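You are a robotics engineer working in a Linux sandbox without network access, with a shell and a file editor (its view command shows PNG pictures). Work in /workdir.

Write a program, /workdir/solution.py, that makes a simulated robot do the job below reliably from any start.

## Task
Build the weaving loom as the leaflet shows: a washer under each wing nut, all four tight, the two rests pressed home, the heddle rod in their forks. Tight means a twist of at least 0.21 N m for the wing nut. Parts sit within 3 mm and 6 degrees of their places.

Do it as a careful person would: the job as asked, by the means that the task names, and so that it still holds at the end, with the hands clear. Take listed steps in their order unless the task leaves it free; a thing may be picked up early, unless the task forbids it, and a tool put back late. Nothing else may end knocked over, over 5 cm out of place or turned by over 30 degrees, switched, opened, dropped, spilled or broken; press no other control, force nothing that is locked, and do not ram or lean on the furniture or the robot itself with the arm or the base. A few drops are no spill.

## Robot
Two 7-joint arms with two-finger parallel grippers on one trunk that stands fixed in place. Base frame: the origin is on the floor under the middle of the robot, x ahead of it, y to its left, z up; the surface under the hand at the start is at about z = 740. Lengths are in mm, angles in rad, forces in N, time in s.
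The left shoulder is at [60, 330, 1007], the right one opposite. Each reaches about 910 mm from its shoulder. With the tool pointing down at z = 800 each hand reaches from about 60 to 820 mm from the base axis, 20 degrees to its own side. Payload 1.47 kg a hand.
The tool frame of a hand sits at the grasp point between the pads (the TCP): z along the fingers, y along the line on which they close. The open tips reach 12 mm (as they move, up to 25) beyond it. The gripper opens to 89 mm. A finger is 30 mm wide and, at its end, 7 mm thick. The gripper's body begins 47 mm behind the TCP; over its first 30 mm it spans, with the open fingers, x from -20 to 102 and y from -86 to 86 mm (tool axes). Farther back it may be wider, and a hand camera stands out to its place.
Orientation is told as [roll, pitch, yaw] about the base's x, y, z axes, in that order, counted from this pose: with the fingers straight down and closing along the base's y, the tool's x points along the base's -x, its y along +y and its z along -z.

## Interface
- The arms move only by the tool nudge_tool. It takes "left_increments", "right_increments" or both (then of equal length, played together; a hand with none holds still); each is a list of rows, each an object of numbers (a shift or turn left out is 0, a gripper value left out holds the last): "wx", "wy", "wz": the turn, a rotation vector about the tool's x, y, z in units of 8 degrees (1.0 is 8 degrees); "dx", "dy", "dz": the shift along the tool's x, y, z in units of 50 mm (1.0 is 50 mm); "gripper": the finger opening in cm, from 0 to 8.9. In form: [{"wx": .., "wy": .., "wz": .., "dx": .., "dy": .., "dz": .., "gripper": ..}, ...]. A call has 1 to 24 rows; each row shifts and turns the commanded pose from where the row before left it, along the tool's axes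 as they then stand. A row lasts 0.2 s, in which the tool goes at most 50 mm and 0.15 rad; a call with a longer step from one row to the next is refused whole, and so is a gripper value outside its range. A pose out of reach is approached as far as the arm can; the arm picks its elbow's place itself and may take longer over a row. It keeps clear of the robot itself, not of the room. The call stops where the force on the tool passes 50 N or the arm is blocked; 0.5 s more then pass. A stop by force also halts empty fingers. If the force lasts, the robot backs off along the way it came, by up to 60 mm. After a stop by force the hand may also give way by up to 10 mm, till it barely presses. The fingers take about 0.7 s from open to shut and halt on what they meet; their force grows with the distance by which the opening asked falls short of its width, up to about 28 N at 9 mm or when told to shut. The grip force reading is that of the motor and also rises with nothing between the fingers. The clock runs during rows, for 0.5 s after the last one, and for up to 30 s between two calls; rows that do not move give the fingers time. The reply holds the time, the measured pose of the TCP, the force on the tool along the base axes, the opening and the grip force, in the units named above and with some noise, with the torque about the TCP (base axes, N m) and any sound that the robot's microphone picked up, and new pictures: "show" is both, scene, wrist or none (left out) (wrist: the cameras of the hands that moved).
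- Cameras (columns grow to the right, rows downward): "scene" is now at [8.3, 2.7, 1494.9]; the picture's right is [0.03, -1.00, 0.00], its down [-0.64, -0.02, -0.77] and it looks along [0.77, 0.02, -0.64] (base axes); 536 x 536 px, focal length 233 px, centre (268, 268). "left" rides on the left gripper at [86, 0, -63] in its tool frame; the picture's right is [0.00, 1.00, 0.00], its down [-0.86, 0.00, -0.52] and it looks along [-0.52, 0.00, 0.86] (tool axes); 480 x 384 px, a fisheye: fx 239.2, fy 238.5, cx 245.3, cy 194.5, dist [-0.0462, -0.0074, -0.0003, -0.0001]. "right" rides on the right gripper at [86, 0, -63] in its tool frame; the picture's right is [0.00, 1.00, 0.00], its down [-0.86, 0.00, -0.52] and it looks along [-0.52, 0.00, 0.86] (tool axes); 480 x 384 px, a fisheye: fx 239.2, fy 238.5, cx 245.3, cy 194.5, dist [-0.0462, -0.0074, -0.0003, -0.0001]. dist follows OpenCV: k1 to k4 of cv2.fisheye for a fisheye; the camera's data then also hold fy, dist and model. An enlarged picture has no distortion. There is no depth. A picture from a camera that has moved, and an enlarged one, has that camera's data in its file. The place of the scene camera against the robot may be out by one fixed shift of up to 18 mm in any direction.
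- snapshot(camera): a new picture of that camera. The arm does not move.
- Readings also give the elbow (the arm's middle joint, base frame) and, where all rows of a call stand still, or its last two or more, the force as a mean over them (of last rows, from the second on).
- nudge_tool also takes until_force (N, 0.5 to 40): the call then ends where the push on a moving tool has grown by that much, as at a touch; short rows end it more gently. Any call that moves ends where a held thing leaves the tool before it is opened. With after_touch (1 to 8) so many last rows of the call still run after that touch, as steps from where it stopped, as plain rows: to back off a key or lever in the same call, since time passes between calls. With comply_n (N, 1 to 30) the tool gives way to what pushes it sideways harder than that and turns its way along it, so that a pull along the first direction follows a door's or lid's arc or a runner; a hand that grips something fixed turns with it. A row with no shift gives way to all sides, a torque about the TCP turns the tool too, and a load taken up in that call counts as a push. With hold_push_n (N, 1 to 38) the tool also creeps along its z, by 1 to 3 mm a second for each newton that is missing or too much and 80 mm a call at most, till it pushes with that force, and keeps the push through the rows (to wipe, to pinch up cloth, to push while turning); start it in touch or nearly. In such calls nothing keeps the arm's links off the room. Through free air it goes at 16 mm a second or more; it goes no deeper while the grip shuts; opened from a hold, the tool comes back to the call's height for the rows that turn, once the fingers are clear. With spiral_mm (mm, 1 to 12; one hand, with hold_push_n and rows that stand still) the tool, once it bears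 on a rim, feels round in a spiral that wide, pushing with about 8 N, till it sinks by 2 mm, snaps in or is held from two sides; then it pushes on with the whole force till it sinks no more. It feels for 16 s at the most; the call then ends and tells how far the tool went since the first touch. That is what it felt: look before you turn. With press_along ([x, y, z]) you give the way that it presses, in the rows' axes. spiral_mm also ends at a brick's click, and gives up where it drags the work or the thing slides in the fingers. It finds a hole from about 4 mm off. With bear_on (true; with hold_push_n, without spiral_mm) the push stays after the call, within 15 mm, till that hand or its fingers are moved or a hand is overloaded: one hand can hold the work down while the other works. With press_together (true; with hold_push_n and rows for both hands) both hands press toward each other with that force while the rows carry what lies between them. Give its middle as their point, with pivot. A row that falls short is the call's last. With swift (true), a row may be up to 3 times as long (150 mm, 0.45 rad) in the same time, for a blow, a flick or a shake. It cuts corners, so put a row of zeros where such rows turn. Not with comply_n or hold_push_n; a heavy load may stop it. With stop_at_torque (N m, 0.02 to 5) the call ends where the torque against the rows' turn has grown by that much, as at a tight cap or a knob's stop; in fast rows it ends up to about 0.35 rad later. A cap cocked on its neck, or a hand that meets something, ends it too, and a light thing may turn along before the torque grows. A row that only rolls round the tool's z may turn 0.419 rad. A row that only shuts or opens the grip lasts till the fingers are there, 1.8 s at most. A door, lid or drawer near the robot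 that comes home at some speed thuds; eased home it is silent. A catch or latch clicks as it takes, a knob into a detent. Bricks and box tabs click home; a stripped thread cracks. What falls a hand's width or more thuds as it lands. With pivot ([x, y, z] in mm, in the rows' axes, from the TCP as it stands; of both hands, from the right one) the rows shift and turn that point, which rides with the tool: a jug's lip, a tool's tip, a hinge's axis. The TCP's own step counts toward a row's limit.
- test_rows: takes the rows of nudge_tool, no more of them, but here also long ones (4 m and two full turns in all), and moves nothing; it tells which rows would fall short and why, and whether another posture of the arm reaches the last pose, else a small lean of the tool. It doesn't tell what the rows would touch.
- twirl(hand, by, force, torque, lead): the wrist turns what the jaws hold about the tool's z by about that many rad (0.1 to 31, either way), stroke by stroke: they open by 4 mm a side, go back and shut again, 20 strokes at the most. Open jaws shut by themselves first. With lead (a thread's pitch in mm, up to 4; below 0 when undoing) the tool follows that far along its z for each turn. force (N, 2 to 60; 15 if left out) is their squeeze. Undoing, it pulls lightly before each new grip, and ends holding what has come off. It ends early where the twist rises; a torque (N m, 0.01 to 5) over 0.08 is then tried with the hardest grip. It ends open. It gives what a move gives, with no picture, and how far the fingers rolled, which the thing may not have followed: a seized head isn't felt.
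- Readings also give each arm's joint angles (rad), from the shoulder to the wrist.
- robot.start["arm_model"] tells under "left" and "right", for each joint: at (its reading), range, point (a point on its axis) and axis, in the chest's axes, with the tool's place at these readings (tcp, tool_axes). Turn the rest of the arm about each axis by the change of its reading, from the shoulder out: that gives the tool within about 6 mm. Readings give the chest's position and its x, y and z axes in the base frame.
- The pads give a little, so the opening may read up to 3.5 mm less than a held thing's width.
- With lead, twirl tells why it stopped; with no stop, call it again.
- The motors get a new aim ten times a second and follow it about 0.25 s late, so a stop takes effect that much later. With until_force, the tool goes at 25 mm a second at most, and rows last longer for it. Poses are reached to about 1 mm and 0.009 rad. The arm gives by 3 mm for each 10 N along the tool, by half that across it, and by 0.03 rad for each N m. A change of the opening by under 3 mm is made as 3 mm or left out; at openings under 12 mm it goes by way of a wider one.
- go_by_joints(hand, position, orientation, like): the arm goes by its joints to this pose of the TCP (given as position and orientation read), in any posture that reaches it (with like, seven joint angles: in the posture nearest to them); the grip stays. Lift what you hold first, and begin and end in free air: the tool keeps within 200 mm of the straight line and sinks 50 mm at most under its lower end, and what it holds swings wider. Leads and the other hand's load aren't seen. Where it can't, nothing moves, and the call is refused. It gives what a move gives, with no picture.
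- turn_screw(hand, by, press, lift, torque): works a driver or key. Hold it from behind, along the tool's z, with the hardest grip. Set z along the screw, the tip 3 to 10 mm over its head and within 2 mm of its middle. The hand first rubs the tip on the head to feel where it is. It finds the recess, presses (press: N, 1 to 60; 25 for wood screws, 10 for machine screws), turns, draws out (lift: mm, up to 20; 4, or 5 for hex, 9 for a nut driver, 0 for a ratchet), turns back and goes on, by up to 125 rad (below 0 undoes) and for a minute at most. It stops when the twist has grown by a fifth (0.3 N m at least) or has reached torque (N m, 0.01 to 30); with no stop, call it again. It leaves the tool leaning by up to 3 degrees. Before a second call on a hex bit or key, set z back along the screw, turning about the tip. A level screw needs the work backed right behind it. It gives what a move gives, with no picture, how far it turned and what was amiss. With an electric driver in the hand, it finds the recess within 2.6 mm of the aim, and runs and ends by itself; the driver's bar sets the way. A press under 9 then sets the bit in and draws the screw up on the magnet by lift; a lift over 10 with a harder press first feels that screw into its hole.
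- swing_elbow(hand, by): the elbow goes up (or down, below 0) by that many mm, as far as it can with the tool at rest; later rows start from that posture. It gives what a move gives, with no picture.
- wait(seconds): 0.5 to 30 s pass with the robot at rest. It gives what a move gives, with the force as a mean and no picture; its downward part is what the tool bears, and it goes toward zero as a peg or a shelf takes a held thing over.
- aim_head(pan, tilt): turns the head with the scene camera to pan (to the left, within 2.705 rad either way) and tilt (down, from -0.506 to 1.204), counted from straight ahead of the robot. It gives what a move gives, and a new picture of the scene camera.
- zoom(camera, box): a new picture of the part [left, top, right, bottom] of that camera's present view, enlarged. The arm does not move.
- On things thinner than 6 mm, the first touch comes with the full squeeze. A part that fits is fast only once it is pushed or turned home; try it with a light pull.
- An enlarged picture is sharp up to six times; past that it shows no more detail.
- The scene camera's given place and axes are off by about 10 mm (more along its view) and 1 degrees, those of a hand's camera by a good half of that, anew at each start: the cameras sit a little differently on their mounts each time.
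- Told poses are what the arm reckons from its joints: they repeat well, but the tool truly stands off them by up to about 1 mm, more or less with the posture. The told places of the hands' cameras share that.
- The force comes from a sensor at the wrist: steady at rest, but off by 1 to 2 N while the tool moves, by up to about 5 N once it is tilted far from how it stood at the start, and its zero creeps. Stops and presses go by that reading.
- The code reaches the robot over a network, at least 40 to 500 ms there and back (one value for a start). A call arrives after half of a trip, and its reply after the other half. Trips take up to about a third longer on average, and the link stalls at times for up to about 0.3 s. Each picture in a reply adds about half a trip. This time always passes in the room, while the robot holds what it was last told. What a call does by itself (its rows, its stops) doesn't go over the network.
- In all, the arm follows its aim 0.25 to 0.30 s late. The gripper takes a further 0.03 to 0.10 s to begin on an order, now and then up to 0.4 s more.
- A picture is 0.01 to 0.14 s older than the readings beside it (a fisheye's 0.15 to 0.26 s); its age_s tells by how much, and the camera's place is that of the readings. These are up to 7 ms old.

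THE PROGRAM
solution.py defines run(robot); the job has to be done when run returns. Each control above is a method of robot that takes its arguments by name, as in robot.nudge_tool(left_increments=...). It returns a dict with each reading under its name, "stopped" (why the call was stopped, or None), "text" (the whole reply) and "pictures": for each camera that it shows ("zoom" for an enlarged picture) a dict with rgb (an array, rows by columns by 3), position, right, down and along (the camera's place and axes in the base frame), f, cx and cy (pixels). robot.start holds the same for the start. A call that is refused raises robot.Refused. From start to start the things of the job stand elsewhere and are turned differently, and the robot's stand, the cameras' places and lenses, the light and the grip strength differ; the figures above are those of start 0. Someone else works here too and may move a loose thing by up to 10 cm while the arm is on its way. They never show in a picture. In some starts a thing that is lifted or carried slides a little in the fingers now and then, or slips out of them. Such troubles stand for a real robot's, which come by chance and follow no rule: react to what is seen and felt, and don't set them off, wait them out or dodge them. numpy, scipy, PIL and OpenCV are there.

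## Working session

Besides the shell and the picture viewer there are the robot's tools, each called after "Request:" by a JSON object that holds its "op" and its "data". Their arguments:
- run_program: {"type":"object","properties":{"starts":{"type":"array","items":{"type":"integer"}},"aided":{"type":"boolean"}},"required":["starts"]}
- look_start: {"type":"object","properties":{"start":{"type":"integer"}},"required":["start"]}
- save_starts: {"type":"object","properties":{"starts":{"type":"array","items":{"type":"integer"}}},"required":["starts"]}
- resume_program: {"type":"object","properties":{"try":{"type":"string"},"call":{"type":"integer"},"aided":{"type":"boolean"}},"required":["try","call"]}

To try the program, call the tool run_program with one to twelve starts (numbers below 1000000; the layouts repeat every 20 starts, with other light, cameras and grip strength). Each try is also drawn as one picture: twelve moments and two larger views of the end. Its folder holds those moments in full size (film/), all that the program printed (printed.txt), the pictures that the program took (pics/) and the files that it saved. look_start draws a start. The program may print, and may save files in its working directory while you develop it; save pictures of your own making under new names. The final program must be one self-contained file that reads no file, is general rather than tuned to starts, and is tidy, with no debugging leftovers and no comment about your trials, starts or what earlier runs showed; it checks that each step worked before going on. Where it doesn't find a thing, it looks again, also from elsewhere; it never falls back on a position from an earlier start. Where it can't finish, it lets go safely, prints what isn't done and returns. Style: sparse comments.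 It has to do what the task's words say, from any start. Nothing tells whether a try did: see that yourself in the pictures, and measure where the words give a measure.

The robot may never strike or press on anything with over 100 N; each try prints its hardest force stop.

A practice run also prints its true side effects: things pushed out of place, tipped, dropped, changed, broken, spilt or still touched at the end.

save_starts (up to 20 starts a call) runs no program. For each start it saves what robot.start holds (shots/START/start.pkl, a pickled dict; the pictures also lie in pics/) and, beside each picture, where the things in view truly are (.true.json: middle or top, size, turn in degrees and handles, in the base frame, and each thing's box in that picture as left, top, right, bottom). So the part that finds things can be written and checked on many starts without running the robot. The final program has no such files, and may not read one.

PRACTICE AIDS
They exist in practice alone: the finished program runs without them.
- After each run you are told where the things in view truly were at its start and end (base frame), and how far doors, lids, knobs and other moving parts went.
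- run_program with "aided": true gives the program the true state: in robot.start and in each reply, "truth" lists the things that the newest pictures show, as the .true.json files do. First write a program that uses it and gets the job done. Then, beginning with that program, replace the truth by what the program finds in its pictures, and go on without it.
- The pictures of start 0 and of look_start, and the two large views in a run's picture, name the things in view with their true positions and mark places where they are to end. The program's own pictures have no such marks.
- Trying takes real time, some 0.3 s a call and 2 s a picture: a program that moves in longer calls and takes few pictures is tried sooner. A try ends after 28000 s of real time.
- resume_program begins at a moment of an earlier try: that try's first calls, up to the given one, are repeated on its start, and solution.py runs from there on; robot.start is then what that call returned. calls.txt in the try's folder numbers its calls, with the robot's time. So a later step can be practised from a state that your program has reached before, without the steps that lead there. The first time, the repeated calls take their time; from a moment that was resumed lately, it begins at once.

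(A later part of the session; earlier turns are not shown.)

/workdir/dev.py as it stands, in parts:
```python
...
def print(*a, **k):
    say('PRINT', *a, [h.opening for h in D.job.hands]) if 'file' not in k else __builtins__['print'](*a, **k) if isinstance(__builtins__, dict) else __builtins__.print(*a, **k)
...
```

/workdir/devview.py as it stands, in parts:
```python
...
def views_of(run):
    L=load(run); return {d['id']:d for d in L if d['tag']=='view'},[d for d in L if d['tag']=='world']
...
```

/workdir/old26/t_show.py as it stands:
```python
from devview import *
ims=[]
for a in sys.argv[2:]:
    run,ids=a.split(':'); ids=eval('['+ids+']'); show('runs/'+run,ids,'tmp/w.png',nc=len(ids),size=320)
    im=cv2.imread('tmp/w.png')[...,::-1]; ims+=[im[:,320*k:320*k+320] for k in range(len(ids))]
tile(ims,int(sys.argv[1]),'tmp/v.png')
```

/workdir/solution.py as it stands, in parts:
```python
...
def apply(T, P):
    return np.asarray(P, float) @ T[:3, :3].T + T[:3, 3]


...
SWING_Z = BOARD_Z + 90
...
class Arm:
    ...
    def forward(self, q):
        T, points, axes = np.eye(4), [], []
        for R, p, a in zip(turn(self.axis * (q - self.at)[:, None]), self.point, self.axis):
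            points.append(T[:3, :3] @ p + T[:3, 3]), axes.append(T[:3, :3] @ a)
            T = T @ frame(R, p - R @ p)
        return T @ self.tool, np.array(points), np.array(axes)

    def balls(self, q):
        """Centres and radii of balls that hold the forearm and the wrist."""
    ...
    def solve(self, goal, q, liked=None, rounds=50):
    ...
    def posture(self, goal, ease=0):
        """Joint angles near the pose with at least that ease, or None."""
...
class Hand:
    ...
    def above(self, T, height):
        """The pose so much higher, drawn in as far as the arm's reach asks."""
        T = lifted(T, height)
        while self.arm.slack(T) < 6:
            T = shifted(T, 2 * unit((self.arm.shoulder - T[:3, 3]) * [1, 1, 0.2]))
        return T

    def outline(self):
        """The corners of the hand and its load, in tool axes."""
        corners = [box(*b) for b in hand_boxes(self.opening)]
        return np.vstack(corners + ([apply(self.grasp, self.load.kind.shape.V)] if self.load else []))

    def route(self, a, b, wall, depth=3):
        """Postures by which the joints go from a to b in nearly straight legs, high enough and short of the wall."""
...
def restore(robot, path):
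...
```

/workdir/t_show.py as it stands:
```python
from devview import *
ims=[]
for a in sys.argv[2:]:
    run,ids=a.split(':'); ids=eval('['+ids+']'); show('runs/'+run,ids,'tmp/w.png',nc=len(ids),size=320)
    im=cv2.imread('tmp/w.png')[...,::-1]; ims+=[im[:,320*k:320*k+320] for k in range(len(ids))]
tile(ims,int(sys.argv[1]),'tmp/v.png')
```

```bash
cd /workdir; ./lf 026_start231 100 440 150 | grep -v 'study\|gauge.*washer.*met [01].[6-9]\|clasp\|grip\|^[0-9]* (<' | head -80
```

```text
104 inspect v36 l <rail [692.4 119.6 749.] yaw 93.1 tilt 0.0> d [-2.2 0.1 -1.2 -1.4 0.8 -0.1] met 0.94
113 lower -0.06 miss [-0.34 -0.23] F [0.4 -0.3 -0.2] w 44.0
116 regard v38 l w 31.8 [0.3 0.1 28.3] yaw -179.9 tilt 179.5 d [-0.1 0.1 -0.1 0.7 -0.2 -0.1] met 0.95
116 put <[693. 119. 818.] left c0.3 w32+14 p-0/r-0->p-0 [715. 201. 749.]> 0.35
123 regard v40 l w 31.8 [0.3 0.1 28.2] yaw -179.9 tilt 179.4 d [0. 0. 0. 0.2 -0. 0.] met 0.96
133 lower -0.32 miss [0.02 -0.15] F [0.5 -0.2 0.5] w 31.8
136 inspect v42 l <rail [714.8 201.5 748.9] yaw -90.5 tilt 0.1> d [-1.1 -0.2 0.2 -0.2 0.1 0.] met 0.94
136 STEP lay_rail
144 inspect v44 l <rail [523.3 66. 749.3] yaw 65.0 tilt 0.0> d [-1.3 0.9 -0.2 -0.3 -0.3 -0.1] met 0.92
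153 lower 0.18 miss [0.15 -0.12] F [0.3 -0.4 0.6] w 45.5
156 PRINT a rail has slipped out of the hand [22.9, 88.8]
159 survey
174 STEP lay_rail
195 inspect v64 l <rail [525.2 65.9 749.2] yaw 65.1 tilt 0.0> d [-2.5 -0.3 -0.5 -0.7 -0.5 -0.4] met 0.92
204 lower -0.59 miss [-0.56 0.13] F [0.4 -0.3 0.8] w 45.9
207 regard v66 l w 31.8 [0.2 0.1 28.3] yaw -179.7 tilt 179.8 d [0.1 0.1 -0.6 0.4 -0.4 -0.1] met 0.96
207 put <[525. 66. 817.] left c0.3 w32+14 p0/r0->p-0 [531. 203. 749.]> 0.35
213 regard v68 l w 31.8 [-0.7 -0.1 34.2] yaw 179.9 tilt 179.9 d [0.9 -0.1 -5.8 -0.1 0.3 0.6] met 0.97
222 lower -0.23 miss [-0.53 -0.54] F [-0.3 -0.4 2.4] w 31.8
225 inspect v70 l <rail [531. 202. 749.] yaw 89.5 tilt 0.0> d [-0.6 -0.6 0.4 0.2 -0.1 0.1] met 0.94
225 STEP check
240 refit v72 [0.4 0.9 -0.1] -0.0 met 0.96
240 gauge v72 rail 0 met 0.98 [-0. -0. 0.]
240 gauge v72 rail 1 met 0.93 [-0.8 0.4 -0.]
240 audit [] built 2 [[-0.5, 0.4], [-1.1, 0.4]]
240 STEP lay_beam 0
245 inspect v76 l <beam [612.3 478.9 748.4] yaw 130.0 tilt 0.1> d [-0.6 -0.1 -1. 1.2 -0.4 0.2] met 0.99
254 lower -0.85 miss [0.23 0.04] F [0.3 -0.1 0.5] w 44.0
257 regard v78 l w 30.0 [-0.4 -0. 29.] yaw -179.9 tilt 179.8 d [0.3 -0. -0. -0.1 -0.4 -0.3] met 0.97
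263 regard v80 l w 30.0 [-0.4 0. 29.] yaw -179.9 tilt 179.7 d [0. 0. 0. 0.4 -0. 0.] met 0.88
263 refit v82 [0.2 -0.6 0.] 0.1 met 0.88
271 lower 4.15 miss [-0.03 0.13] F [0.1 -0.4 -0.6] w 30.0
275 lower -0.45 miss [0.27 0.43] F [0.2 -0.1 -0.3] w 30.0
278 lower -0.45 miss [-0.53 0.03] F [0.9 0.3 2.5] w 30.0
282 gauge v84 beam 0 met 0.97 [0. 0.7 -0.6]
282 STEP lay_beam 1
287 inspect v86 l <beam [457. 320.8 739.4] yaw 89.9 tilt 0.0> d [-0.7 0.5 -1.1 -0.2 -0.5 -0.1] met 0.99
294 lower -0.13 miss [-0.29 0.27] F [0.3 -0.2 0.3] w 44.4
297 regard v88 l w 30.0 [-0.4 0.1 29.6] yaw 180.0 tilt 179.6 d [-0.3 0.1 0. 0. -0.3 -0.6] met 0.99
303 regard v90 l w 30.0 [-0.3 0.1 32.1] yaw 179.9 tilt 179.5 d [-0.1 -0. -2.5 0.2 -0. 0.] met 0.94
303 refit v92 [-0.4 1.3 0.] -0.3 met 0.90
315 lower 0.15 miss [0.02 -0.14] F [0.7 -0.6 -0.1] w 30.0
318 lower -0.25 miss [0.02 -0.24] F [-0.7 -0.2 2.6] w 30.0
321 gauge v94 beam 1 met 0.97 [0.7 0.3 -0.3]
321 STEP put_washer 0
331 inspect v96 l <washer [570.3 -173.7 756.6] yaw -0.1 tilt 0.0> d [-0.3 0.6 0.6 -0. 0. 0.] met 0.82
338 lower 0.18 miss [-0.38 0.28] F [0.2 -0.6 0.8] w 32.6
341 regard v97 l w 18.1 [-0.6 -0. 22.6] yaw 1.2 tilt 179.5 d [-0.9 0. -0.1 -0.6 0.5 -2.] met 0.88
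351 refit v98 [-0.4 -0. 0.] 0.0 met 0.86
351 regard v100 l w 17.8 [-0.6 -0.1 19.7] yaw 4.1 tilt 179.3 d [0. -0. 3. 0.1 0.5 -5.2] met 0.87
360 lower 1.28 miss [0.26 -0.85] F [-0.9 -0.6 3.9] w 17.8
363 STEP put_washer 2
374 inspect v102 l <washer [628.4 -174.5 757.] yaw -0.1 tilt 0.0> d [-2.4 -0.2 1. 0. -0.1 0.] met 0.90
380 lower -0.06 miss [-0.08 0.19] F [0.1 -0.1 0.6] w 31.4
383 regard v103 l w 18.1 [11.5 -0.1 22.] yaw 179.7 tilt 158.4 d [0.3 -0.1 -0.1 -0. -0.3 0.5] met 0.87
394 refit v104 [3.7 -15.2 0.] -8.6 met 0.63
394 regard v106 l w 18.1 [11.4 -0.1 22.2] yaw 179.5 tilt 158.3 d [0.2 -0. -0.1 -0. 0.1 0.4] met 0.85
404 lower 0.25 miss [0.37 0.13] F [-0.6 -0.5 3.2] w 18.1
407 STEP put_washer 1
418 inspect v108 r <washer [690.2 -174. 757.1] yaw -0.1 tilt 0.0> d [-0.9 0.4 1.1 -0. 0. -0.] met 0.85
426 lower 0.24 miss [0.73 -0.2] F [-0.5 0.1 -0.2] w 31.8
429 regard v109 r w 18.1 [11. 0. 22.6] yaw -0.4 tilt 179.8 d [-0.5 -0. 0.3 0.2 -0.2 0.5] met 0.96
439 refit v110 [-2.3 -0.8 0.] -0.2 met 0.83
439 regard v112 r w 17.8 [11. -0. 21.7] yaw -0.1 tilt 179.7 d [-0. 0. 0.9 -0. -0. -0.5] met 0.94
```

```bash
cd /workdir; python3 t_show.py 4 026_start231:99,101,104,105,110,111,116,117; ./lg 026_start231 360 395 200 | cut -c1-200; awk '$2>358 && $2<396' runs/026_start231/calls.txt | tr '\n' ';'
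```

```text
 360.8 #274 lower 1.28 miss [0.26 -0.85] F [-0.9 -0.6 3.9] w 17.8
 363.8 #277 gauge v101 washer 0 met 0.77 [0.4 -0.4 0.2]
 363.8 #277 STEP put_washer 2
 363.8 #277 first_carry -> (<[631. -174. 757.] left c3.7 w18+14 p-22/r0->p-22 [533. 322. 790.]> True) 3.2s
 374.5 #281 inspect v102 l <washer [628.4 -174.5 757.] yaw -0.1 tilt 0.0> d [-2.4 -0.2 1. 0. -0.1 0.] met 0.90
 374.5 #281 clasp <[628. -174. 758.] left c3.2 w18+14 p-22/r0->p-22 [533. 322. 790.]>
 380.6 #284 lower -0.06 miss [-0.08 0.19] F [0.1 -0.1 0.6] w 31.4
 381.7 #285 grip 9.1 18.1
 383.8 #287 regard v103 l w 18.1 [11.5 -0.1 22.] yaw 179.7 tilt 158.4 d [0.3 -0.1 -0.1 -0. -0.3 0.5] met 0.87
 394.5 #294 refit v104 [3.7 -15.2 0.] -8.6 met 0.63
 394.5 #295 regard v106 l w 18.1 [11.4 -0.1 22.2] yaw 179.5 tilt 158.3 d [0.2 -0. -0.1 -0. 0.1 0.4] met 0.85
273 358.9 s nudge_tool;274 360.8 s nudge_tool;275 361.9 s nudge_tool;276 363.8 s nudge_tool;277 363.9 s zoom;278 369.0 s nudge_tool;279 372.9 s go_by_joints;280 374.5 s nudge_tool;281 374.7 s zoom;282 376.8 s nudge_tool;283 377.9 s nudge_tool;284 380.6 s nudge_tool;285 381.7 s nudge_tool;286 383.8 s nudge_tool;287 384.0 s zoom;288 385.2 s nudge_tool;289 388.4 s go_by_joints;290 390.5 s nudge_tool;291 392.4 s nudge_tool;292 392.5 s zoom;293 394.5 s nudge_tool;294 394.6 s zoom;295 395.8 s zoom;
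```

View /workdir/tmp/v.png

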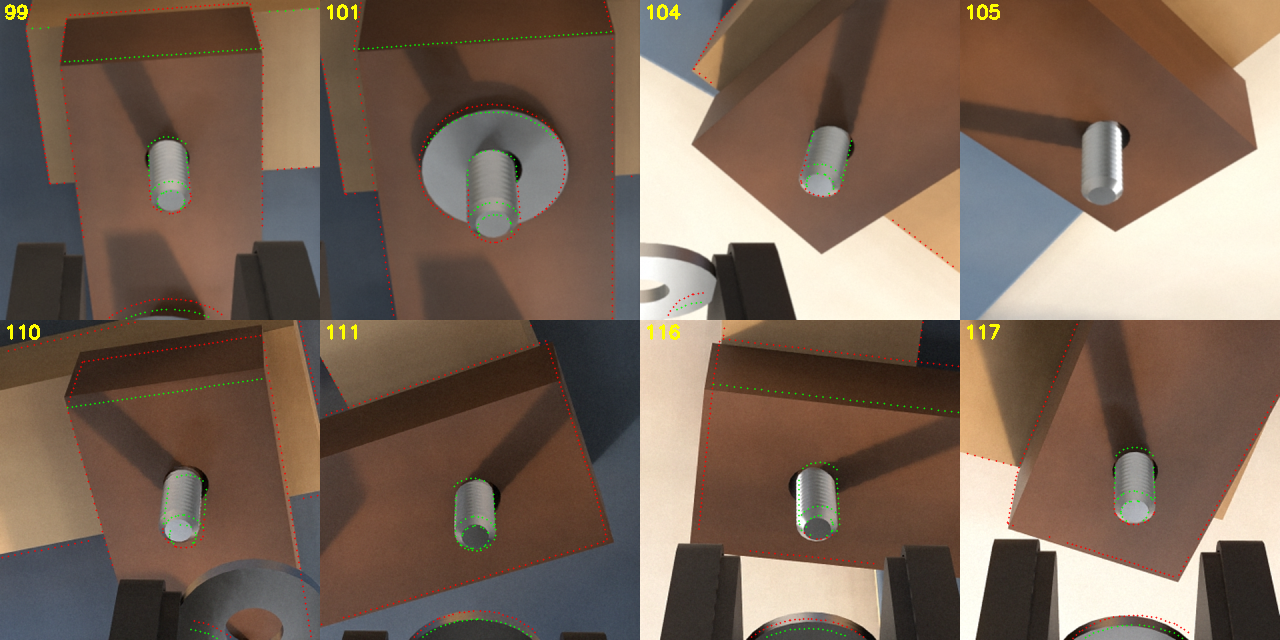

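```bash
cd /workdir; grep -a '<washer' runs/026_start231/dev.log | grep -v 'inspect\|push\|audit' | cut -c1-120 | head -20; python3 t_show.py 4 026_start231:143,144,145,146,151,152,153,154
```

```text
 975.5 #658      <washer [678.2  44.6 784.6] yaw 0.0 tilt 0.0> True
 975.5 #658      <washer [540.4 307.5 784.6] yaw 180.0 tilt 0.0> True
 975.5 #658      <washer [720.3 276.8 784.6] yaw 0.0 tilt 0.0> True
1532.4 #965      <washer [679.8  43.9 784.7] yaw 0.0 tilt 0.0> True
1532.4 #965      <washer [542.4 309.8 784.7] yaw 180.0 tilt 0.0> True
1532.4 #965      <washer [722.  276.1 784.7] yaw 0.0 tilt 0.0> True
```

View /workdir/tmp/v.png

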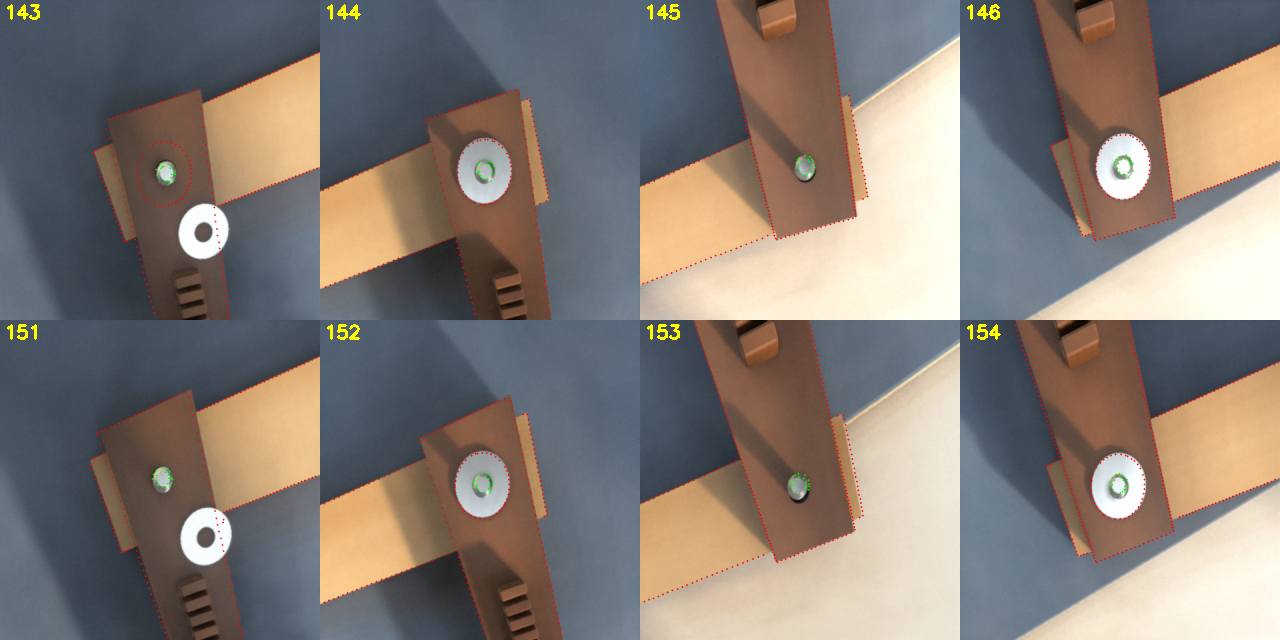

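```bash
cd /workdir; ls runs/026_start231/film; python3 - <<'E'
import cv2,glob,numpy as np
fs=sorted(glob.glob('runs/026_start231/film/*'))
ims=[cv2.imread(f) for f in fs[2:5]]; print([i.shape for i in ims])
cv2.imwrite('tmp/v.png',np.hstack([cv2.resize(i,(520,520*i.shape[0]//i.shape[1])) for i in ims]))
E
grep -a 'first_carry.*c3.7 w18' runs/02[346]*/dev.log | cut -c1-150 | head
```

```text
00_0s.png
01_48s.png
02_94s.png
03_146s.png
04_236s.png
05_329s.png
06_509s.png
07_695s.png
08_858s.png
09_1094s.png
10_1279s.png
11_1545s.png
[(400, 640, 3), (400, 640, 3), (400, 640, 3)]
runs/026_start220/dev.log: 296.6 #234 first_carry .. .. .. -> (<[ 690. -126.  757.] left c3.7 w18+14 p29/r-0->p29 [721. 100. 792.]> True) 2.4s
runs/026_start231/dev.log: 363.8 #277 first_carry .. .. .. -> (<[ 631. -174.  757.] left c3.7 w18+14 p-22/r0->p-22 [533. 322. 790.]> True) 3.2s
```

View /workdir/tmp/v.png

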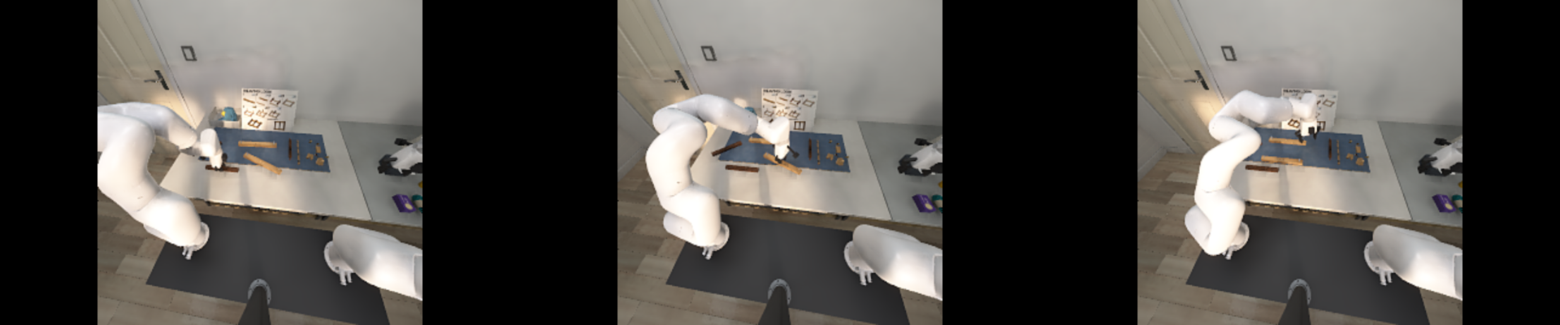

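```bash
cd /workdir; cat plan.py; cat dry.py | head -70
```

```text
from hand import *
from collections import Counter, namedtuple
from itertools import islice, product

PAD_HALF, PAD_INSET = 14.5, 1.4
Carry = namedtuple('Carry', 'cost thing hand grip tool opening grasp goal release')


def both(*values):
    return (0.0,) + tuple(s * v for v in values for s in (1, -1))


def either_way(T):
    return [(0.0, T), (0.0, T @ HALF)]


def frames(R, places):
    T = np.tile(frame(R), (len(places), 1, 1))
    T[:, :3, 3] = places
    return T


def distance(boxes, P):
    """The least distance, along an axis, of these points from these boxes."""
    return min([np.maximum(b[:, 0] - P, P - b[:, 1]).max(1).min() for b in boxes]) if len(P) else np.inf


class Grip:
    """A way to hold a kind: the pads close along axis on an anchor, which lies one of these margins inside them."""

    def __init__(self, axis, width, anchors, margins, pitches=(0.0,), rolls=(0.0,), floor=1.5, cost=0.0, slack=14):
        self.axis, self.width, self.floor, self.slack = axis, width, floor, slack
        self.anchors = np.array(anchors, float)
        self.turns = [(turn([0, p, 0]), turn([r, 0, 0]), cost + 1.6 * abs(p) + 8 * abs(r)) for p, r in product(pitches, rolls)]
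        seats = np.array([(x, m) for m in margins for x in both(7.0, PAD_HALF - m)])
        self.seats = np.c_[seats[:, 0], np.zeros(len(seats)), tip_depth(width) - PAD_INSET - seats[:, 1]]
        self.seat_costs = 2 * (1 - seats[:, 1] / margins[0]) ** 2 + 0.6 * (seats[:, 0] / 12) ** 4
        tips = np.vstack([p[p[:, 2] > 0] for p in finger_parts(width)[:2]])
        tips = tips[np.abs(tips[:, 1]) > width / 2 + 3]
        body = np.vstack([box(*b) for b in hand_boxes(width + slack)[:4]])
        self.lows = np.vstack([tips, body])
        self.heights = np.r_[np.full(len(tips), floor), np.full(len(body), 5.0)]

    def poses(self, T):
        """Costs, tool poses, and those poses square to the thing, as it sits once the pads have closed."""
        anchors = apply(T, self.anchors)[:, None]
        costs = (np.linalg.norm(self.anchors - self.anchors[0], axis=1)[:, None] / 40 + self.seat_costs).ravel()
        for sign, (pitch, roll, cost) in product((1, -1), self.turns):
            y = sign * T[:3, :3] @ self.axis
            z = unit(y[2] * y - UP)
            square = np.stack([np.cross(y, z), y, z], 1) @ pitch
            if abs(y[2]) < 0.7 and abs((square @ roll)[2, 1]) < 0.6:
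                yield (costs + cost,) + tuple(frames(R, (anchors - self.seats @ R.T).reshape(-1, 3)) for R in (square @ roll, square))


def bar_grip(width, height, margins):
    return Grip(Y, width, [(x, 0, height) for x in both(25, 50, 70)], margins, both(0.15, 0.3, 0.45), both(0.1, 0.2, 0.3))


LEANS = both(0.15, 0.3, 0.45, 0.6, 0.75, 0.9, 1.05, 1.17)
NUT_WINGS = Grip(Y, 2.5, [(0, 0, 14.5)], [3.8])
GRIPS = {
    rail: [bar_grip(32, 10, [5.5, 3, 1])],
    beam: [bar_grip(30, 8, [4.5, 2, 0.5])],
    rod: [bar_grip(22, 0, [6.5, 4.5, 3])],
    washer: [Grip(Y, 18.06, [(0, 0, 0.8)], [3.0, 2.3], both(0.12, 0.25, 0.38, 0.5))],
    nut: [Grip(X, 31.8, [(0, 0, NUT_TIP)], [4, 3, 2.5, 2.1, 1.7], LEANS, both(0.1, 0.2), floor=-0.2, slack=9)],
    rest: [Grip(X, 40, [(0, 0, z) for z in (24, 16, 31)], [7, 5, 4, 3], LEANS, both(0.15), floor=0.8),
           Grip(Y, 16, [(0, 0, 17)], [7, 4], LEANS, cost=0.3),
           Grip(UP, 50, [(0, 0, 13)], [5, 3], both(0.2), cost=3.0)],
}
LYING = {nut: turn([np.radians(116), 0, 0]), rest: turn([np.pi / 2, 0, 0])}


class Planner:
    def __init__(self, bench, hands):
        self.bench, self.hands = bench, hands
        self.failed = []

    def clear_of_room(self, grip, tools):
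        clear = (tools[:, 2, 2] < -0.22) & ((tools[:, 2, :3] @ grip.lows.T - grip.heights).min(1) + tools[:, 2, 3] >= TABLE_Z)
        P = grip.lows @ tools[clear, :3, :3].transpose(0, 2, 1) + tools[clear, None, :3, 3]
        clear[clear] = ((P[..., 2] - self.bench.ground(P, 1.5) >= grip.heights) & (P[..., 0] < self.bench.wall)).all(1)
        return clear

    def crowding(self, grip, tool, own, others):
        """A cost for how little room the hand has there, and the opening that suits it; None if it has no room."""
        back = inv(tool)
        own, others = apply(back, own), apply(back, others)
        others = others[(np.abs(others - [35, 0, -50]) < [80, 90, 110]).all(1)]
        for slack, cost in ((grip.slack, 0.0), (8, 0.3), (5.5, 1.0)):
            boxes = hand_boxes(grip.width + slack)
            fingers = boxes[[5, 6, 8, 9]]
            fingers[0, 1, 0], fingers[2, 1, 1] = grip.width / 2, -grip.width / 2
            fingers[[0, 2], 2, 1] = tip_depth(grip.width)
            near = min(distance(fingers, others), distance(boxes[[0, 1, 2, 3, 4, 7, 10]], np.vstack([own, others])) - 3)
            if near > (3.0 if slack > 6 else 0.8):
                return cost + 0.3 * max(3 - near, 0), grip.width + slack
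        return None

    def strain(self, hand, tool, load=None):
        """A cost for how hard the pose is on the arm; None if it is out of reach or the arm would touch something."""
        q = hand.arm.posture(tool) if hand.arm.slack(tool) > 7 else None
        if q is None:
            return None
        centres, radii = hand.arm.balls(q)
        centres += tool[:3, 3] - hand.arm.forward(q)[0][:3, 3]
        room = min((centres[:, 2] - radii - self.bench.ground(centres, 40)).min(), (self.bench.wall - centres[:, 0] - radii).min())
        low = centres[:, 2] - radii < SWING_Z
        if low.any():
            room = min([room] + [(t.gap(centres[low]) - radii[low]).min() for t in self.bench.things if t is not load]
                       + [(600 - np.abs(centres[low, 1] - self.bench.board[1, 3]) - radii[low]).min()])
        if room < 12:
            return None
        tried = sum(h is hand and angle_of(T[:3, :3].T @ tool[:3, :3]) < 0.2 and np.linalg.norm((T - tool)[:3, 3]) < 15 for h, T in self.failed)
        return (max(25 - hand.arm.slack(tool), 0) / 25 + max(abs(q[6]) - 2.4, 0) + max(30 - room, 0) / 30
                + 0.05 * np.abs(q - LIKED).sum() + 1.2 * tried)

    def surroundings(self, thing, place):
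        return np.vstack([t.points for t in self.bench.near(place, 260, [thing])] + [np.zeros((1, 3))])

    def carries(self, thing, T, goals, grips, hands=None, limit=np.inf):
        """The cheapest way to take the thing at T and bring it to one of the (cost, pose) goals with one grip."""
        picks = []
        for grip in grips if goals else ():
            for costs, tools, squares in grip.poses(T):
                picks += [(costs[k], grip, tools[k], squares[k]) for k in np.flatnonzero(self.clear_of_room(grip, tools))]
        points = thing.kind.points[::3]
        others = self.surroundings(thing, T[:3, 3])
        goal_costs, poses = np.array([g[0] for g in goals]), np.array([g[1] for g in goals])
        around, best = {}, None
        for cost, grip, tool, square in sorted(picks, key=lambda p: p[0]):
            if cost + goal_costs.min() >= limit - 0.5:
                break
            ends = poses @ inv(T) @ square
            end_costs = goal_costs + 0.5 * np.arccos(np.clip(-ends[:, 2, 2], -1, 1))
            ks = np.flatnonzero(self.clear_of_room(grip, ends) & (cost + end_costs < limit))
            room = self.crowding(grip, tool, apply(T, points), others) if len(ks) else None
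            for hand in (hands or self.hands) if room else ():
                near = ks[hand.arm.slack(ends[ks]) > 7]
                strain = self.strain(hand, tool) if len(near) else None
                if strain is None:
                    continue
                there = inv(hand.aim) @ tool
                so_far = cost + room[0] + strain + 0.5 * (angle_of(there[:3, :3]) > 0.3 or np.linalg.norm(there[:3, 3]) > 120)
                for k in near[np.argsort(end_costs[near])]:
                    if so_far + end_costs[k] >= limit - 0.2:
                        break
                    strain = self.strain(hand, ends[k], thing)
                    if strain is not None and so_far + end_costs[k] + strain < limit:
                        if k not in around:
                            around[k] = self.surroundings(thing, poses[k][:3, 3])
                        release = self.crowding(grip, ends[k], apply(poses[k], points), around[k])
                        total = so_far + end_costs[k] + strain + release[0] if release else np.inf
                        if total < limit:
                            best, limit = Carry(total, thing, hand, grip, tool, room[1], inv(square) @ T, poses[k], release[1]), total
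        return best

    def laid(self, kind, R, place):
        """The pose with these axes that has the middle over the place and the lowest point on the ground."""
        T = frame(R, np.r_[place[:2], 0] - R @ kind.middle)
        return lifted(T, self.bench.ground(place) - apply(T, kind.shape.V)[:, 2].min())

    def free_places(self, count, thing=None):
        """Bare places on the table before the board, the handiest first."""
        long = thing is not None and thing.kind.radius > 60
        places = apply(self.bench.board, grid([-235, -275, -315, -355], np.arange(-400, 401, 50.0), 0).reshape(-1, 3))
        reach = np.linspace(-1, 1, 15)[:, None] * Y * (thing.kind.radius if long else 30)
        others = [t for t in self.bench.things if t is not thing or not long]
        handy = [440, thing.middle[1] if long else 0]
        free = []
        for p in sorted(places, key=lambda p: np.linalg.norm(p[:2] - handy)):
            if (len(free) < count and p[0] > 310 and all(np.linalg.norm(p - other) > 70 for other in free)
                    and min(t.gap(p + reach).min() for t in others) > (45 if long else 60)):
                free.append(p)
        return free

    def resting_poses(self, thing, count):
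        """Poses on bare places in which the thing lies steadily."""
        if thing.kind is washer:
            places = [apply(self.bench.board, [x, STRIP_Y, 8]) for x in np.arange(-120, 61, 30.0)]
            return [frame(self.bench.board[:3, :3], p) for p in places
                    if np.linalg.norm(thing.middle - p) > 20 and all(t.gap(p)[0] > 18 for t in self.bench.all(washer) if t is not thing)]
        if thing.kind in LYING:
            turns = [rz(a) @ LYING[thing.kind] for a in np.arange(8) * np.pi / 4]
        else:
            turns = [rz(np.pi / 2)]
        return [self.laid(thing.kind, R, p) for p in self.free_places(count, thing) for R in turns]

    def resting_goals(self, thing):
        return [goal for T in self.resting_poses(thing, 3) for goal in either_way(T)]

    def upright_goals(self):
        """Poses on a bare place from which a wing nut that is let go comes to stand on its foot."""
        return [(2 * tilt ** 2, self.laid(nut, rz(yaw) @ turn([tilt, 0, 0]), p)) for p in self.free_places(5)
                for yaw in np.arange(12) * np.pi / 6 for tilt in both(0.3, 0.45, 0.56, 0.65, 0.72)]

    def cheapest(self, things, goals_of, grips, limit=np.inf):
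        best = None
        for thing in things:
            best = self.carries(thing, thing.T, goals_of(thing), grips, limit=best.cost if best else limit) or best
        return best

    def first_carry(self, things, goals, grips):
        """A carry of one of the things to a goal, else to a place from which one is possible; and whether it is the former."""
        def stops(thing):
            found = []
            for T in self.resting_poses(thing, 3):
                onward = self.carries(thing, T, goals, grips, limit=7) if len(found) < 12 else None
                found += [(onward.cost + 1.5, T @ way) for way in (np.eye(4), HALF)] if onward else []
            return found

        direct = self.cheapest(things, lambda thing: goals, grips, 9)
        if direct and direct.cost < 5.5:
            return direct, True
        stop = self.cheapest(things, stops, GRIPS[things[0].kind], direct.cost if direct else 14)
        return (stop, False) if stop else (direct, True)

    def has_room(self, thing, T):
        """Whether the hand could come straight down around the thing at T."""
        grip, own, others = GRIPS[thing.kind][0], apply(T, thing.kind.points[::3]), self.surroundings(thing, T[:3, 3])
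        return any(self.crowding(grip, tool, own, others) for _, tools, _ in islice(grip.poses(T), 1)
                   for tool in tools[self.clear_of_room(grip, tools)])

    def slides(self, thing):
        """Cost, direction and length of the slides that would bring the thing into the open."""
        points, others = thing.points[::3], self.bench.near(thing.middle, 110, [thing])
        for yaw, length in product(np.arange(16) * np.pi / 8, (20, 40, 60)):
            d = rz(yaw) @ X
            gaps = [min([t.gap(points + s * d).min() for t in others] + [25]) for s in np.linspace(0, length, 7)]
            after = points + length * d
            outside = (np.abs(apply(inv(self.bench.board), after)[:, :2]) - [180, 440]).max(1)
            if min(gaps) > min(gaps[0], 1) - 1.5 and after[:, 0].max() < self.bench.wall - 40 and (outside.max() < -5 or outside.min() > 8):
                ends = (self.laid(thing.kind, rz(a) @ thing.T[:3, :3], thing.middle + length * d) for a in both(0.5))
                yield length / 40 + d[0] / 3 - gaps[-1] / 10 - 1.5 * sum(self.has_room(thing, T) for T in ends), d, length

    def push(self, things):
        """The cost, thing, hand and ends of the best stroke by which the shut fingers push a thing into the open."""
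        boxes, sole, best = hand_boxes(0), box((-16, 16), (-7, 7), (0,)), None
        slides = sorted(((*slide, thing) for thing in things for slide in self.slides(thing)), key=lambda s: s[0])
        for (cost, d, length, thing), quarter, aside in product(slides, range(4), both(5, 10)):
            cost += abs(aside) / (20, 10)[quarter % 2 == 0] + 0.3 * (quarter % 2 == 0)
            if best and cost > best[0] - 0.3:
                continue
            R = pointing(np.arctan2(d[1], d[0]) + quarter * np.pi / 2)
            line = thing.middle + aside * np.cross(UP, d) + np.arange(-70, length + 1, 2.0)[:, None] * d
            floor = self.bench.ground((line[15:, None] + sole @ R.T).reshape(-1, 3), 2).max()
            tools = frames(R, line * [1, 1, 0] + (floor + 1.5 + tip_depth(0)) * UP)
            touch = next((k for k, T in enumerate(tools) if distance(boxes, apply(inv(T), thing.points[::3])) < 0), 0)
            stroke, others = tools[touch - 3:touch + length // 2 + 1], self.surroundings(thing, thing.middle)
            if touch < 3 or min(distance(boxes, apply(inv(T), others)) for T in stroke[::4]) < 2:
                continue
            for hand in self.hands:
                strains = [self.strain(hand, T) for T in stroke[[0, -1]]]
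                if None not in strains and (best is None or cost + max(strains) < best[0]):
                    best = cost + max(strains), thing, hand, stroke[0], stroke[-1]
        return best
import os,sys,pickle,json,time
os.makedirs('tmp/dry',exist_ok=True); src=open('solution.py').read(); root=os.getcwd(); os.chdir('tmp/dry'); exec(compile(src,root+'/solution.py','exec')); os.chdir(root)
def truths(n):
    out=[]
    for m in [n%20]+[k for k in (20,21,40,1007) if k%20==n%20]:
      for cam in ('scene','right','left'):
        for a in json.load(open(f'shots/{m}/pics/000_{cam}.true.json'))['things']:
            if not any(b['name']==a['name'] and np.linalg.norm(np.subtract(a['centre'],b['centre']))<6 for b in out): out.append(a)
    return out
def true_world(n):
    tr=truths(n); r=[a for a in tr if a['name']=='heddle rod'][0]
    b=Bench.__new__(Bench); b.holders=Thing(holders,frame(p=[r['centre'][0]+10,r['centre'][1]+187,749.]),True); b.things=[b.holders]
    for a in tr:
        k={'loom rail':rail,'warp beam':beam,'heddle rod':rod,'wing nut':nut,'heddle rest':rest}.get(a['name'])
        if k:
            R=rz(np.radians(a['yaw']+180))@turn([-np.radians(a['tilt']),0,0]); R=np.eye(3) if k is rod else R; t=Thing(k,frame(R,a['centre']-R@k.middle))
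            h=b.height_over_support(t,())
            if abs(h)<1.5: t.T=lifted(t.T,-h)
            b.things.append(t)
    b.things+=[Thing(washer,b.board@frame(p=[x,STRIP_Y,8])) for x in (-120,-60,0,60)]
    if n<10 and os.path.exists(f'runs/016_start12{n}/state_studied.pkl'):
        b.things=[t for t in b.things if t.kind is not nut]+[Thing(nut,T) for k,T,*_ in pickle.load(open(f'runs/016_start12{n}/state_studied.pkl','rb'))['things'] if k=='wing nut']
    for x in (-150,105,50):
        if len(b.all(nut))<4: b.things.append(Thing(nut,Planner(b,[]).laid(nut,LYING[nut],apply(b.board,[x,-300,0]))))
    return b
class Fake:
    class Refused(Exception): pass
    def __init__(s,n):
        s.start=pickle.load(open(f'shots/{n}/start.pkl','rb')); s.st=dict(s.start); s.t=0; s.strokes=0; s.twist=0; s.worst=99
        s.arm={h:Arm(s.start['arm_model'][h],s.start['chest position']) for h in ('left','right')}
        s.q={h:np.array(s.st[h+'_joint angles']) for h in s.arm}; s.aim={h:s.arm[h].forward(s.q[h])[0] for h in s.arm}
        for h in s.arm: s.tell(h)
        s.start=dict(s.st)
    def tell(s,h,stopped=None,text=''):
        T=s.arm[h].forward(s.q[h])[0]
        s.st.update({h+'_position':T[:3,3],h+'_orientation':Rot.from_matrix(T[:3,:3]@DOWN).as_euler('xyz'),h+'_joint angles':s.q[h],h+'_ft_torque':[0,0,s.twist],'time_s':s.t,'stopped':stopped,'text':text})
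        return dict(s.st)
    def check(s,h):
        if D.job and D.job.bench:
            c,r=s.arm[h].balls(s.q[h]); low=c[:,2]-r<SWING_Z
            if low.any():
                g=min([(t.gap(c[low])-r[low]).min() for t in D.job.bench.things if t is not D.job.hands[h=='right'].load]+[(c[:,2]-r-D.job.bench.ground(c)).min()])
                if g<3: say('ARM NEAR',round(g))
    def nudge_tool(s,**k):
        h='left' if 'left_increments' in k else 'right'; rows=k[h+'_increments']; text=''; stopped=None; s.t+=0.8
        assert 1<=len(rows)<=24
        for r in rows:
            d=np.array([r.get(a,0) for a in ('dx','dy','dz')])*50; w=np.array([r.get(a,0) for a in ('wx','wy','wz')])*np.radians(8); s.t+=0.2
            if np.linalg.norm(d)>50 or np.linalg.norm(w)>(0.419 if not d.any() and not w[:2].any() else 0.15): raise s.Refused(f'long row {r}')
            s.aim[h]=s.aim[h]@frame(turn(w),d); q=s.arm[h].solve(s.aim[h],s.q[h])
            if q is None: text='out of reach '+str(s.q[h].round(1)); s.aim[h]=s.arm[h].forward(s.q[h])[0]; break
            s.q[h]=q
            if 0<w[2]<0.071 and not d.any() and k.get('hold_push_n',0)>5: s.twist+=0.5*w[2]
            if 'gripper' in r:
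                o=r['gripper']*10; s.twist=0; s.t+=0.6
                if getattr(D,'width',0) and o<D.width: o=D.width
                s.st[h+'_gripper_width']=o
        s.check(h)
        if k.get('hold_push_n')==20: text='heard: snap'
        if 'stop_at_torque' in k and abs(w[2])<0.15: stopped='torque'
        return s.tell(h,stopped,text)
    def go_by_joints(s,hand,position,orientation,like):
        a,b=s.q[hand],np.array(like); p=np.array([s.arm[hand].forward(q)[0][:3,3] for q in np.linspace(a,b,30)])
        t=np.clip((p-p[0])@(p[-1]-p[0])/max((p[-1]-p[0])@(p[-1]-p[0]),1e-6),0,1); dev=np.linalg.norm(p-p[0]-t[:,None]*(p[-1]-p[0]),axis=1).max()
        if dev>190 or min(p[0,2],p[-1,2])-p[:,2].min()>45: say('REFUSED',dev); raise s.Refused('far')
        for q in np.linspace(a,b,8): s.q[hand]=q; s.check(hand)
        s.aim[hand]=s.arm[hand].forward(b)[0]; s.t+=1.5+np.abs(a-b).max()*1.2; D.jumps=getattr(D,'jumps',0)+1; return s.tell(hand)
def blank(h,*a):
    v=copy(h.lens); v.tool=h.pose; v.T=h.pose@h.mount; return v
Hand.zoom=blank
```

```bash
cd /workdir; cat > t_route.py <<'E'
import os,sys,pickle
root=os.getcwd(); src=open('solution.py').read(); os.chdir('tmp/dry'); exec(compile(src,root+'/solution.py','exec')); os.chdir(root)
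from devview import views_of
run,st,hn,vid=sys.argv[1:5]
class R: start={}
j=restore(R,f'runs/{run}/state_{st}.pkl'); h=j.hands[hn=='r']
V,W=views_of('runs/'+run)
P=lambda *a: sys.stdout.write(' '.join(map(str,a))+'\n')
def report(a,b):
    o=h.outline()
    for q in np.linspace(a,b,11):
        T=h.arm.forward(q)[0]; c,r=h.arm.balls(q); s=apply(T,o)
        P('  ',T[:3,3].round(),'low',s[:,2].min().round(),'ball',c[np.argmin(c[:,2]-r)].round(),(c[:,2]-r).min().round(), 'elbow', h.arm.forward(q)[1][3].round(), q.round(1))
q=h.joints
for v in eval(vid):
    goal=V[v]['tool']; like=next(x for x in (h.arm.posture(goal,e) for e in (0,-40)) if x is not None)
    cur=h.arm.forward(q)[0]
    start,end=(h.above(T,max(SWING_Z-apply(T,h.outline())[:,2].min(),0)) for T in (cur,goal))
    q=h.arm.solve(start,q); ex=h.arm.solve(end,like); like=like if ex is None else ex
    for b in h.route(q,like,j.bench.wall): P('leg'); report(q,b); q=b
    q=h.arm.solve(goal,q)
E
python3 t_route.py 026_start231 277 l "[102]"
```

```text
leg
   [717. 320. 864.] low 839.0 ball [716. 319. 991.] 946.0 elbow [ 296.  320. 1188.] [ 0.1  0.7 -0.1  1.3  0.   1.1 -0.1]
   [725. 271. 863.] low 837.0 ball [721. 267. 990.] 945.0 elbow [ 300.  303. 1182.] [ 0.1  0.8 -0.   1.2 -0.   1.1 -0.3]
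   [730. 222. 862.] low 835.0 ball [722. 214. 988.] 943.0 elbow [ 302.  286. 1175.] [ 0.2  0.8  0.   1.2 -0.1  1.1 -0.5]
   [731. 171. 861.] low 833.0 ball [719. 162. 987.] 942.0 elbow [ 303.  268. 1168.] [ 0.2  0.8  0.   1.2 -0.1  1.1 -0.7]
   [728. 121. 861.] low 832.0 ball [711. 109. 986.] 941.0 elbow [ 302.  250. 1161.] [ 0.3  0.8  0.1  1.1 -0.2  1.1 -0.9]
   [722.  70. 861.] low 831.0 ball [699.  58. 986.] 941.0 elbow [ 300.  232. 1154.] [ 0.4  0.9  0.1  1.1 -0.3  1.1 -1.1]
   [711.  19. 862.] low 831.0 ball [684.   8. 985.] 940.0 elbow [ 296.  215. 1147.] [ 0.4  0.9  0.1  1.  -0.3  1.1 -1.3]
   [697. -31. 863.] low 832.0 ball [664. -41. 985.] 940.0 elbow [ 291.  197. 1140.] [ 0.5  0.9  0.1  1.  -0.4  1.1 -1.5]
   [679. -81. 864.] low 833.0 ball [641. -88. 985.] 940.0 elbow [ 284.  180. 1132.] [ 0.6  1.   0.2  1.  -0.4  1.  -1.7]
   [ 658. -129.  866.] low 836.0 ball [ 615. -133.  985.] 940.0 elbow [ 276.  163. 1125.] [ 0.6  1.   0.2  0.9 -0.5  1.  -1.9]
   [ 633. -175.  868.] low 839.0 ball [ 585. -175.  986.] 941.0 elbow [ 267.  147. 1118.] [ 0.7  1.   0.2  0.9 -0.5  1.  -2.1]
```

```bash
cd /workdir; ./lf 026_start232 870 1285 150 | grep -v 'study\|gauge.*washer.*met [01].[6-9]\|grip 0 2\|^[0-9]* v[0-9]' | head -70
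```

```text
872 refit v149 [-0.4 -0.2 0.] -0.2 met 0.81
872 gauge v149 wing nut 0 met 0.65 [-0.2 -0.1 -0.2]
885 lower 0.67 miss [-0.54 0.23] F [0.2 -0.4 0.2] w 41.9
889 P=10 [679.8 219.2 820.8] w 2.8 F [-3.2 0.9 10.3] M -0.04 J7 -0.026
908 refit v151 [1.9 -0.9 0.] 0.5 met 0.77
908 gauge v151 washer 2 met 1.00 [0.4 -0.3 0.4]
908 gauge v151 washer 1 met 1.00 [-0.6 0. 0.3]
908 gauge v151 washer 3 met 1.00 [0.3 -0.2 0.3]
908 gauge v151 wing nut 0 met 0.53 None
908 gauge v151 wing nut 0 met 0.53 None
908 audit ['<wing nut [680.6 219.1 786.3] yaw 82.5 tilt 0.0>'] built 8 [[0.3, -3.4], [0.1, -3.4]]
908 PRINT a wing nut is not in its place [88.7, 40.9]
908 survey
926 refit v155 [-1.9 -0.3 0.] -0.2 met 0.92
950 refit v173 [1.8 -0. 0.] 0.1 met 0.79
950 gauge v173 washer 2 met 1.00 [0.4 -0.3 0.4]
950 gauge v173 washer 1 met 1.00 [-0.5 0. 0.2]
950 gauge v173 washer 3 met 1.00 [0.3 -0.1 0.4]
950 gauge v173 wing nut 0 met 0.93 [-0.1 0. -0.2]
950 audit [] built 9 [[-0.3, -3.8], [0.0, -3.8]]
950 STEP square
950 slide_rail 0.00
962 inspect v177 l <rail [492.6 102.5 748.9] yaw 88.4 tilt 0.0> d [0.4 0.7 0.2 0. 0. -0.] met 0.89
962 clasp <[493. 102. 773.] left c0.3 w32+14 p-0/r0->p-0 [493. 102. 749.]>
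972 lower 0.03 miss [0.32 -0.37] F [0.5 -0.5 0.4] w 46.5
974 grip 23 31.9
974 regard v179 l w 31.9 [-0.5 -0. 28.1] yaw -179.7 tilt 179.8 d [0.3 -0. -0. 0. -0. -0.3] met 0.99
985 STEP check
1002 refit v181 [-0.6 0.3 0.] 0.1 met 0.89
1002 gauge v181 washer 2 met 1.00 [-0. -0.3 0.3]
1002 gauge v181 washer 1 met 1.00 [0.3 -0.6 0.3]
1002 gauge v181 washer 3 met 1.00 [-0.3 -0.3 0.3]
1002 gauge v181 wing nut 0 met 0.92 [0. -0.4 -0.3]
1002 audit [] built 9 [[0.0, -0.2], [1.0, -0.2]]
1002 STEP screw_on 0
1012 refit v185 [0.1 0.2 0.] -0.2 met 0.80
1012 gauge v185 wing nut 0 met 0.66 [-0. -0.3 0.]
1019 lower -0.15 miss [0.08 0.09] F [0.2 -0.5 0.3] w 41.9
1024  stopped in row 9 (left hand): the torque grew by the amount asked; 
1024 P=4 T=0.12 [680.9 218.9 820.5] w 2.8 F [0.4 -0.1 1.1] M -0.12 J7 -0.983
1031 P=10 [681.6 219.3 820.3] w 2.8 F [-3.8 0.8 10.1] M 0.14 J7 1.794
1033 P=10 [682.4 219.5 820.2] w 3.1 F [-2.7 0.1 11.] M 0.33 J7 1.478
1035 P=10 [682.9 219.5 820.2] w 3.1 F [-2.3 0.8 10.8] M 0.38 J7 1.388
1035 tighten True [10.8 0.38] [0.4 -0.01]
1039 STEP check
1055 refit v187 [-0.4 2.6 0.] -1.9 met 0.70
1055 gauge v187 washer 2 met 1.00 [0.3 1.1 0.3]
1055 gauge v187 washer 1 met 1.00 [0.5 -0.1 0.2]
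1055 gauge v187 washer 3 met 1.00 [0.1 0.1 0.3]
1055 audit [] built 9 [[-1.1, -3.5], [1.3, -3.5]]
1055 STEP square
1055 loosen_nuts
1067 refit v191 [0. 0.3 0.] -0.1 met 0.83
1067 gauge v191 wing nut 0 met 0.61 [-0.3 -0.1 -0.5]
1075 lower -0.19 miss [0.12 -0.14] F [0.3 -0.5 0.4] w 41.9
1080 P=10 [684.5 219.2 820.7] w 2.8 F [-2.7 1.2 10.6] M -0.04 J7 -0.127
1098 refit v193 [1.8 -1.1 0.] 0.3 met 0.87
1098 gauge v193 washer 2 met 1.00 [0.1 0.4 0.4]
1098 gauge v193 washer 1 met 1.00 [-0.2 0.1 0.3]
1098 gauge v193 washer 3 met 1.00 [0.4 0.6 0.3]
1098 gauge v193 wing nut 0 met 0.51 None
1098 gauge v193 wing nut 0 met 0.51 None
1098 audit ['<wing nut [684.9 218.5 786.4] yaw 77.1 tilt 0.0>'] built 8 [[-1.2, -2.7], [-0.9, -2.7]]
1098 PRINT a wing nut is not in its place [88.7, 88.7]
1098 survey
1118 refit v197 [0.2 0.1 0.] -0.3 met 0.85
1142 refit v215 [-0. 0. 0.] 0.3 met 0.78
1142 gauge v215 washer 2 met 1.00 [0.1 0.1 0.4]
1142 gauge v215 washer 1 met 1.00 [-0.3 0.1 0.3]
1142 gauge v215 washer 3 met 1.00 [0.4 0.5 0.4]
```

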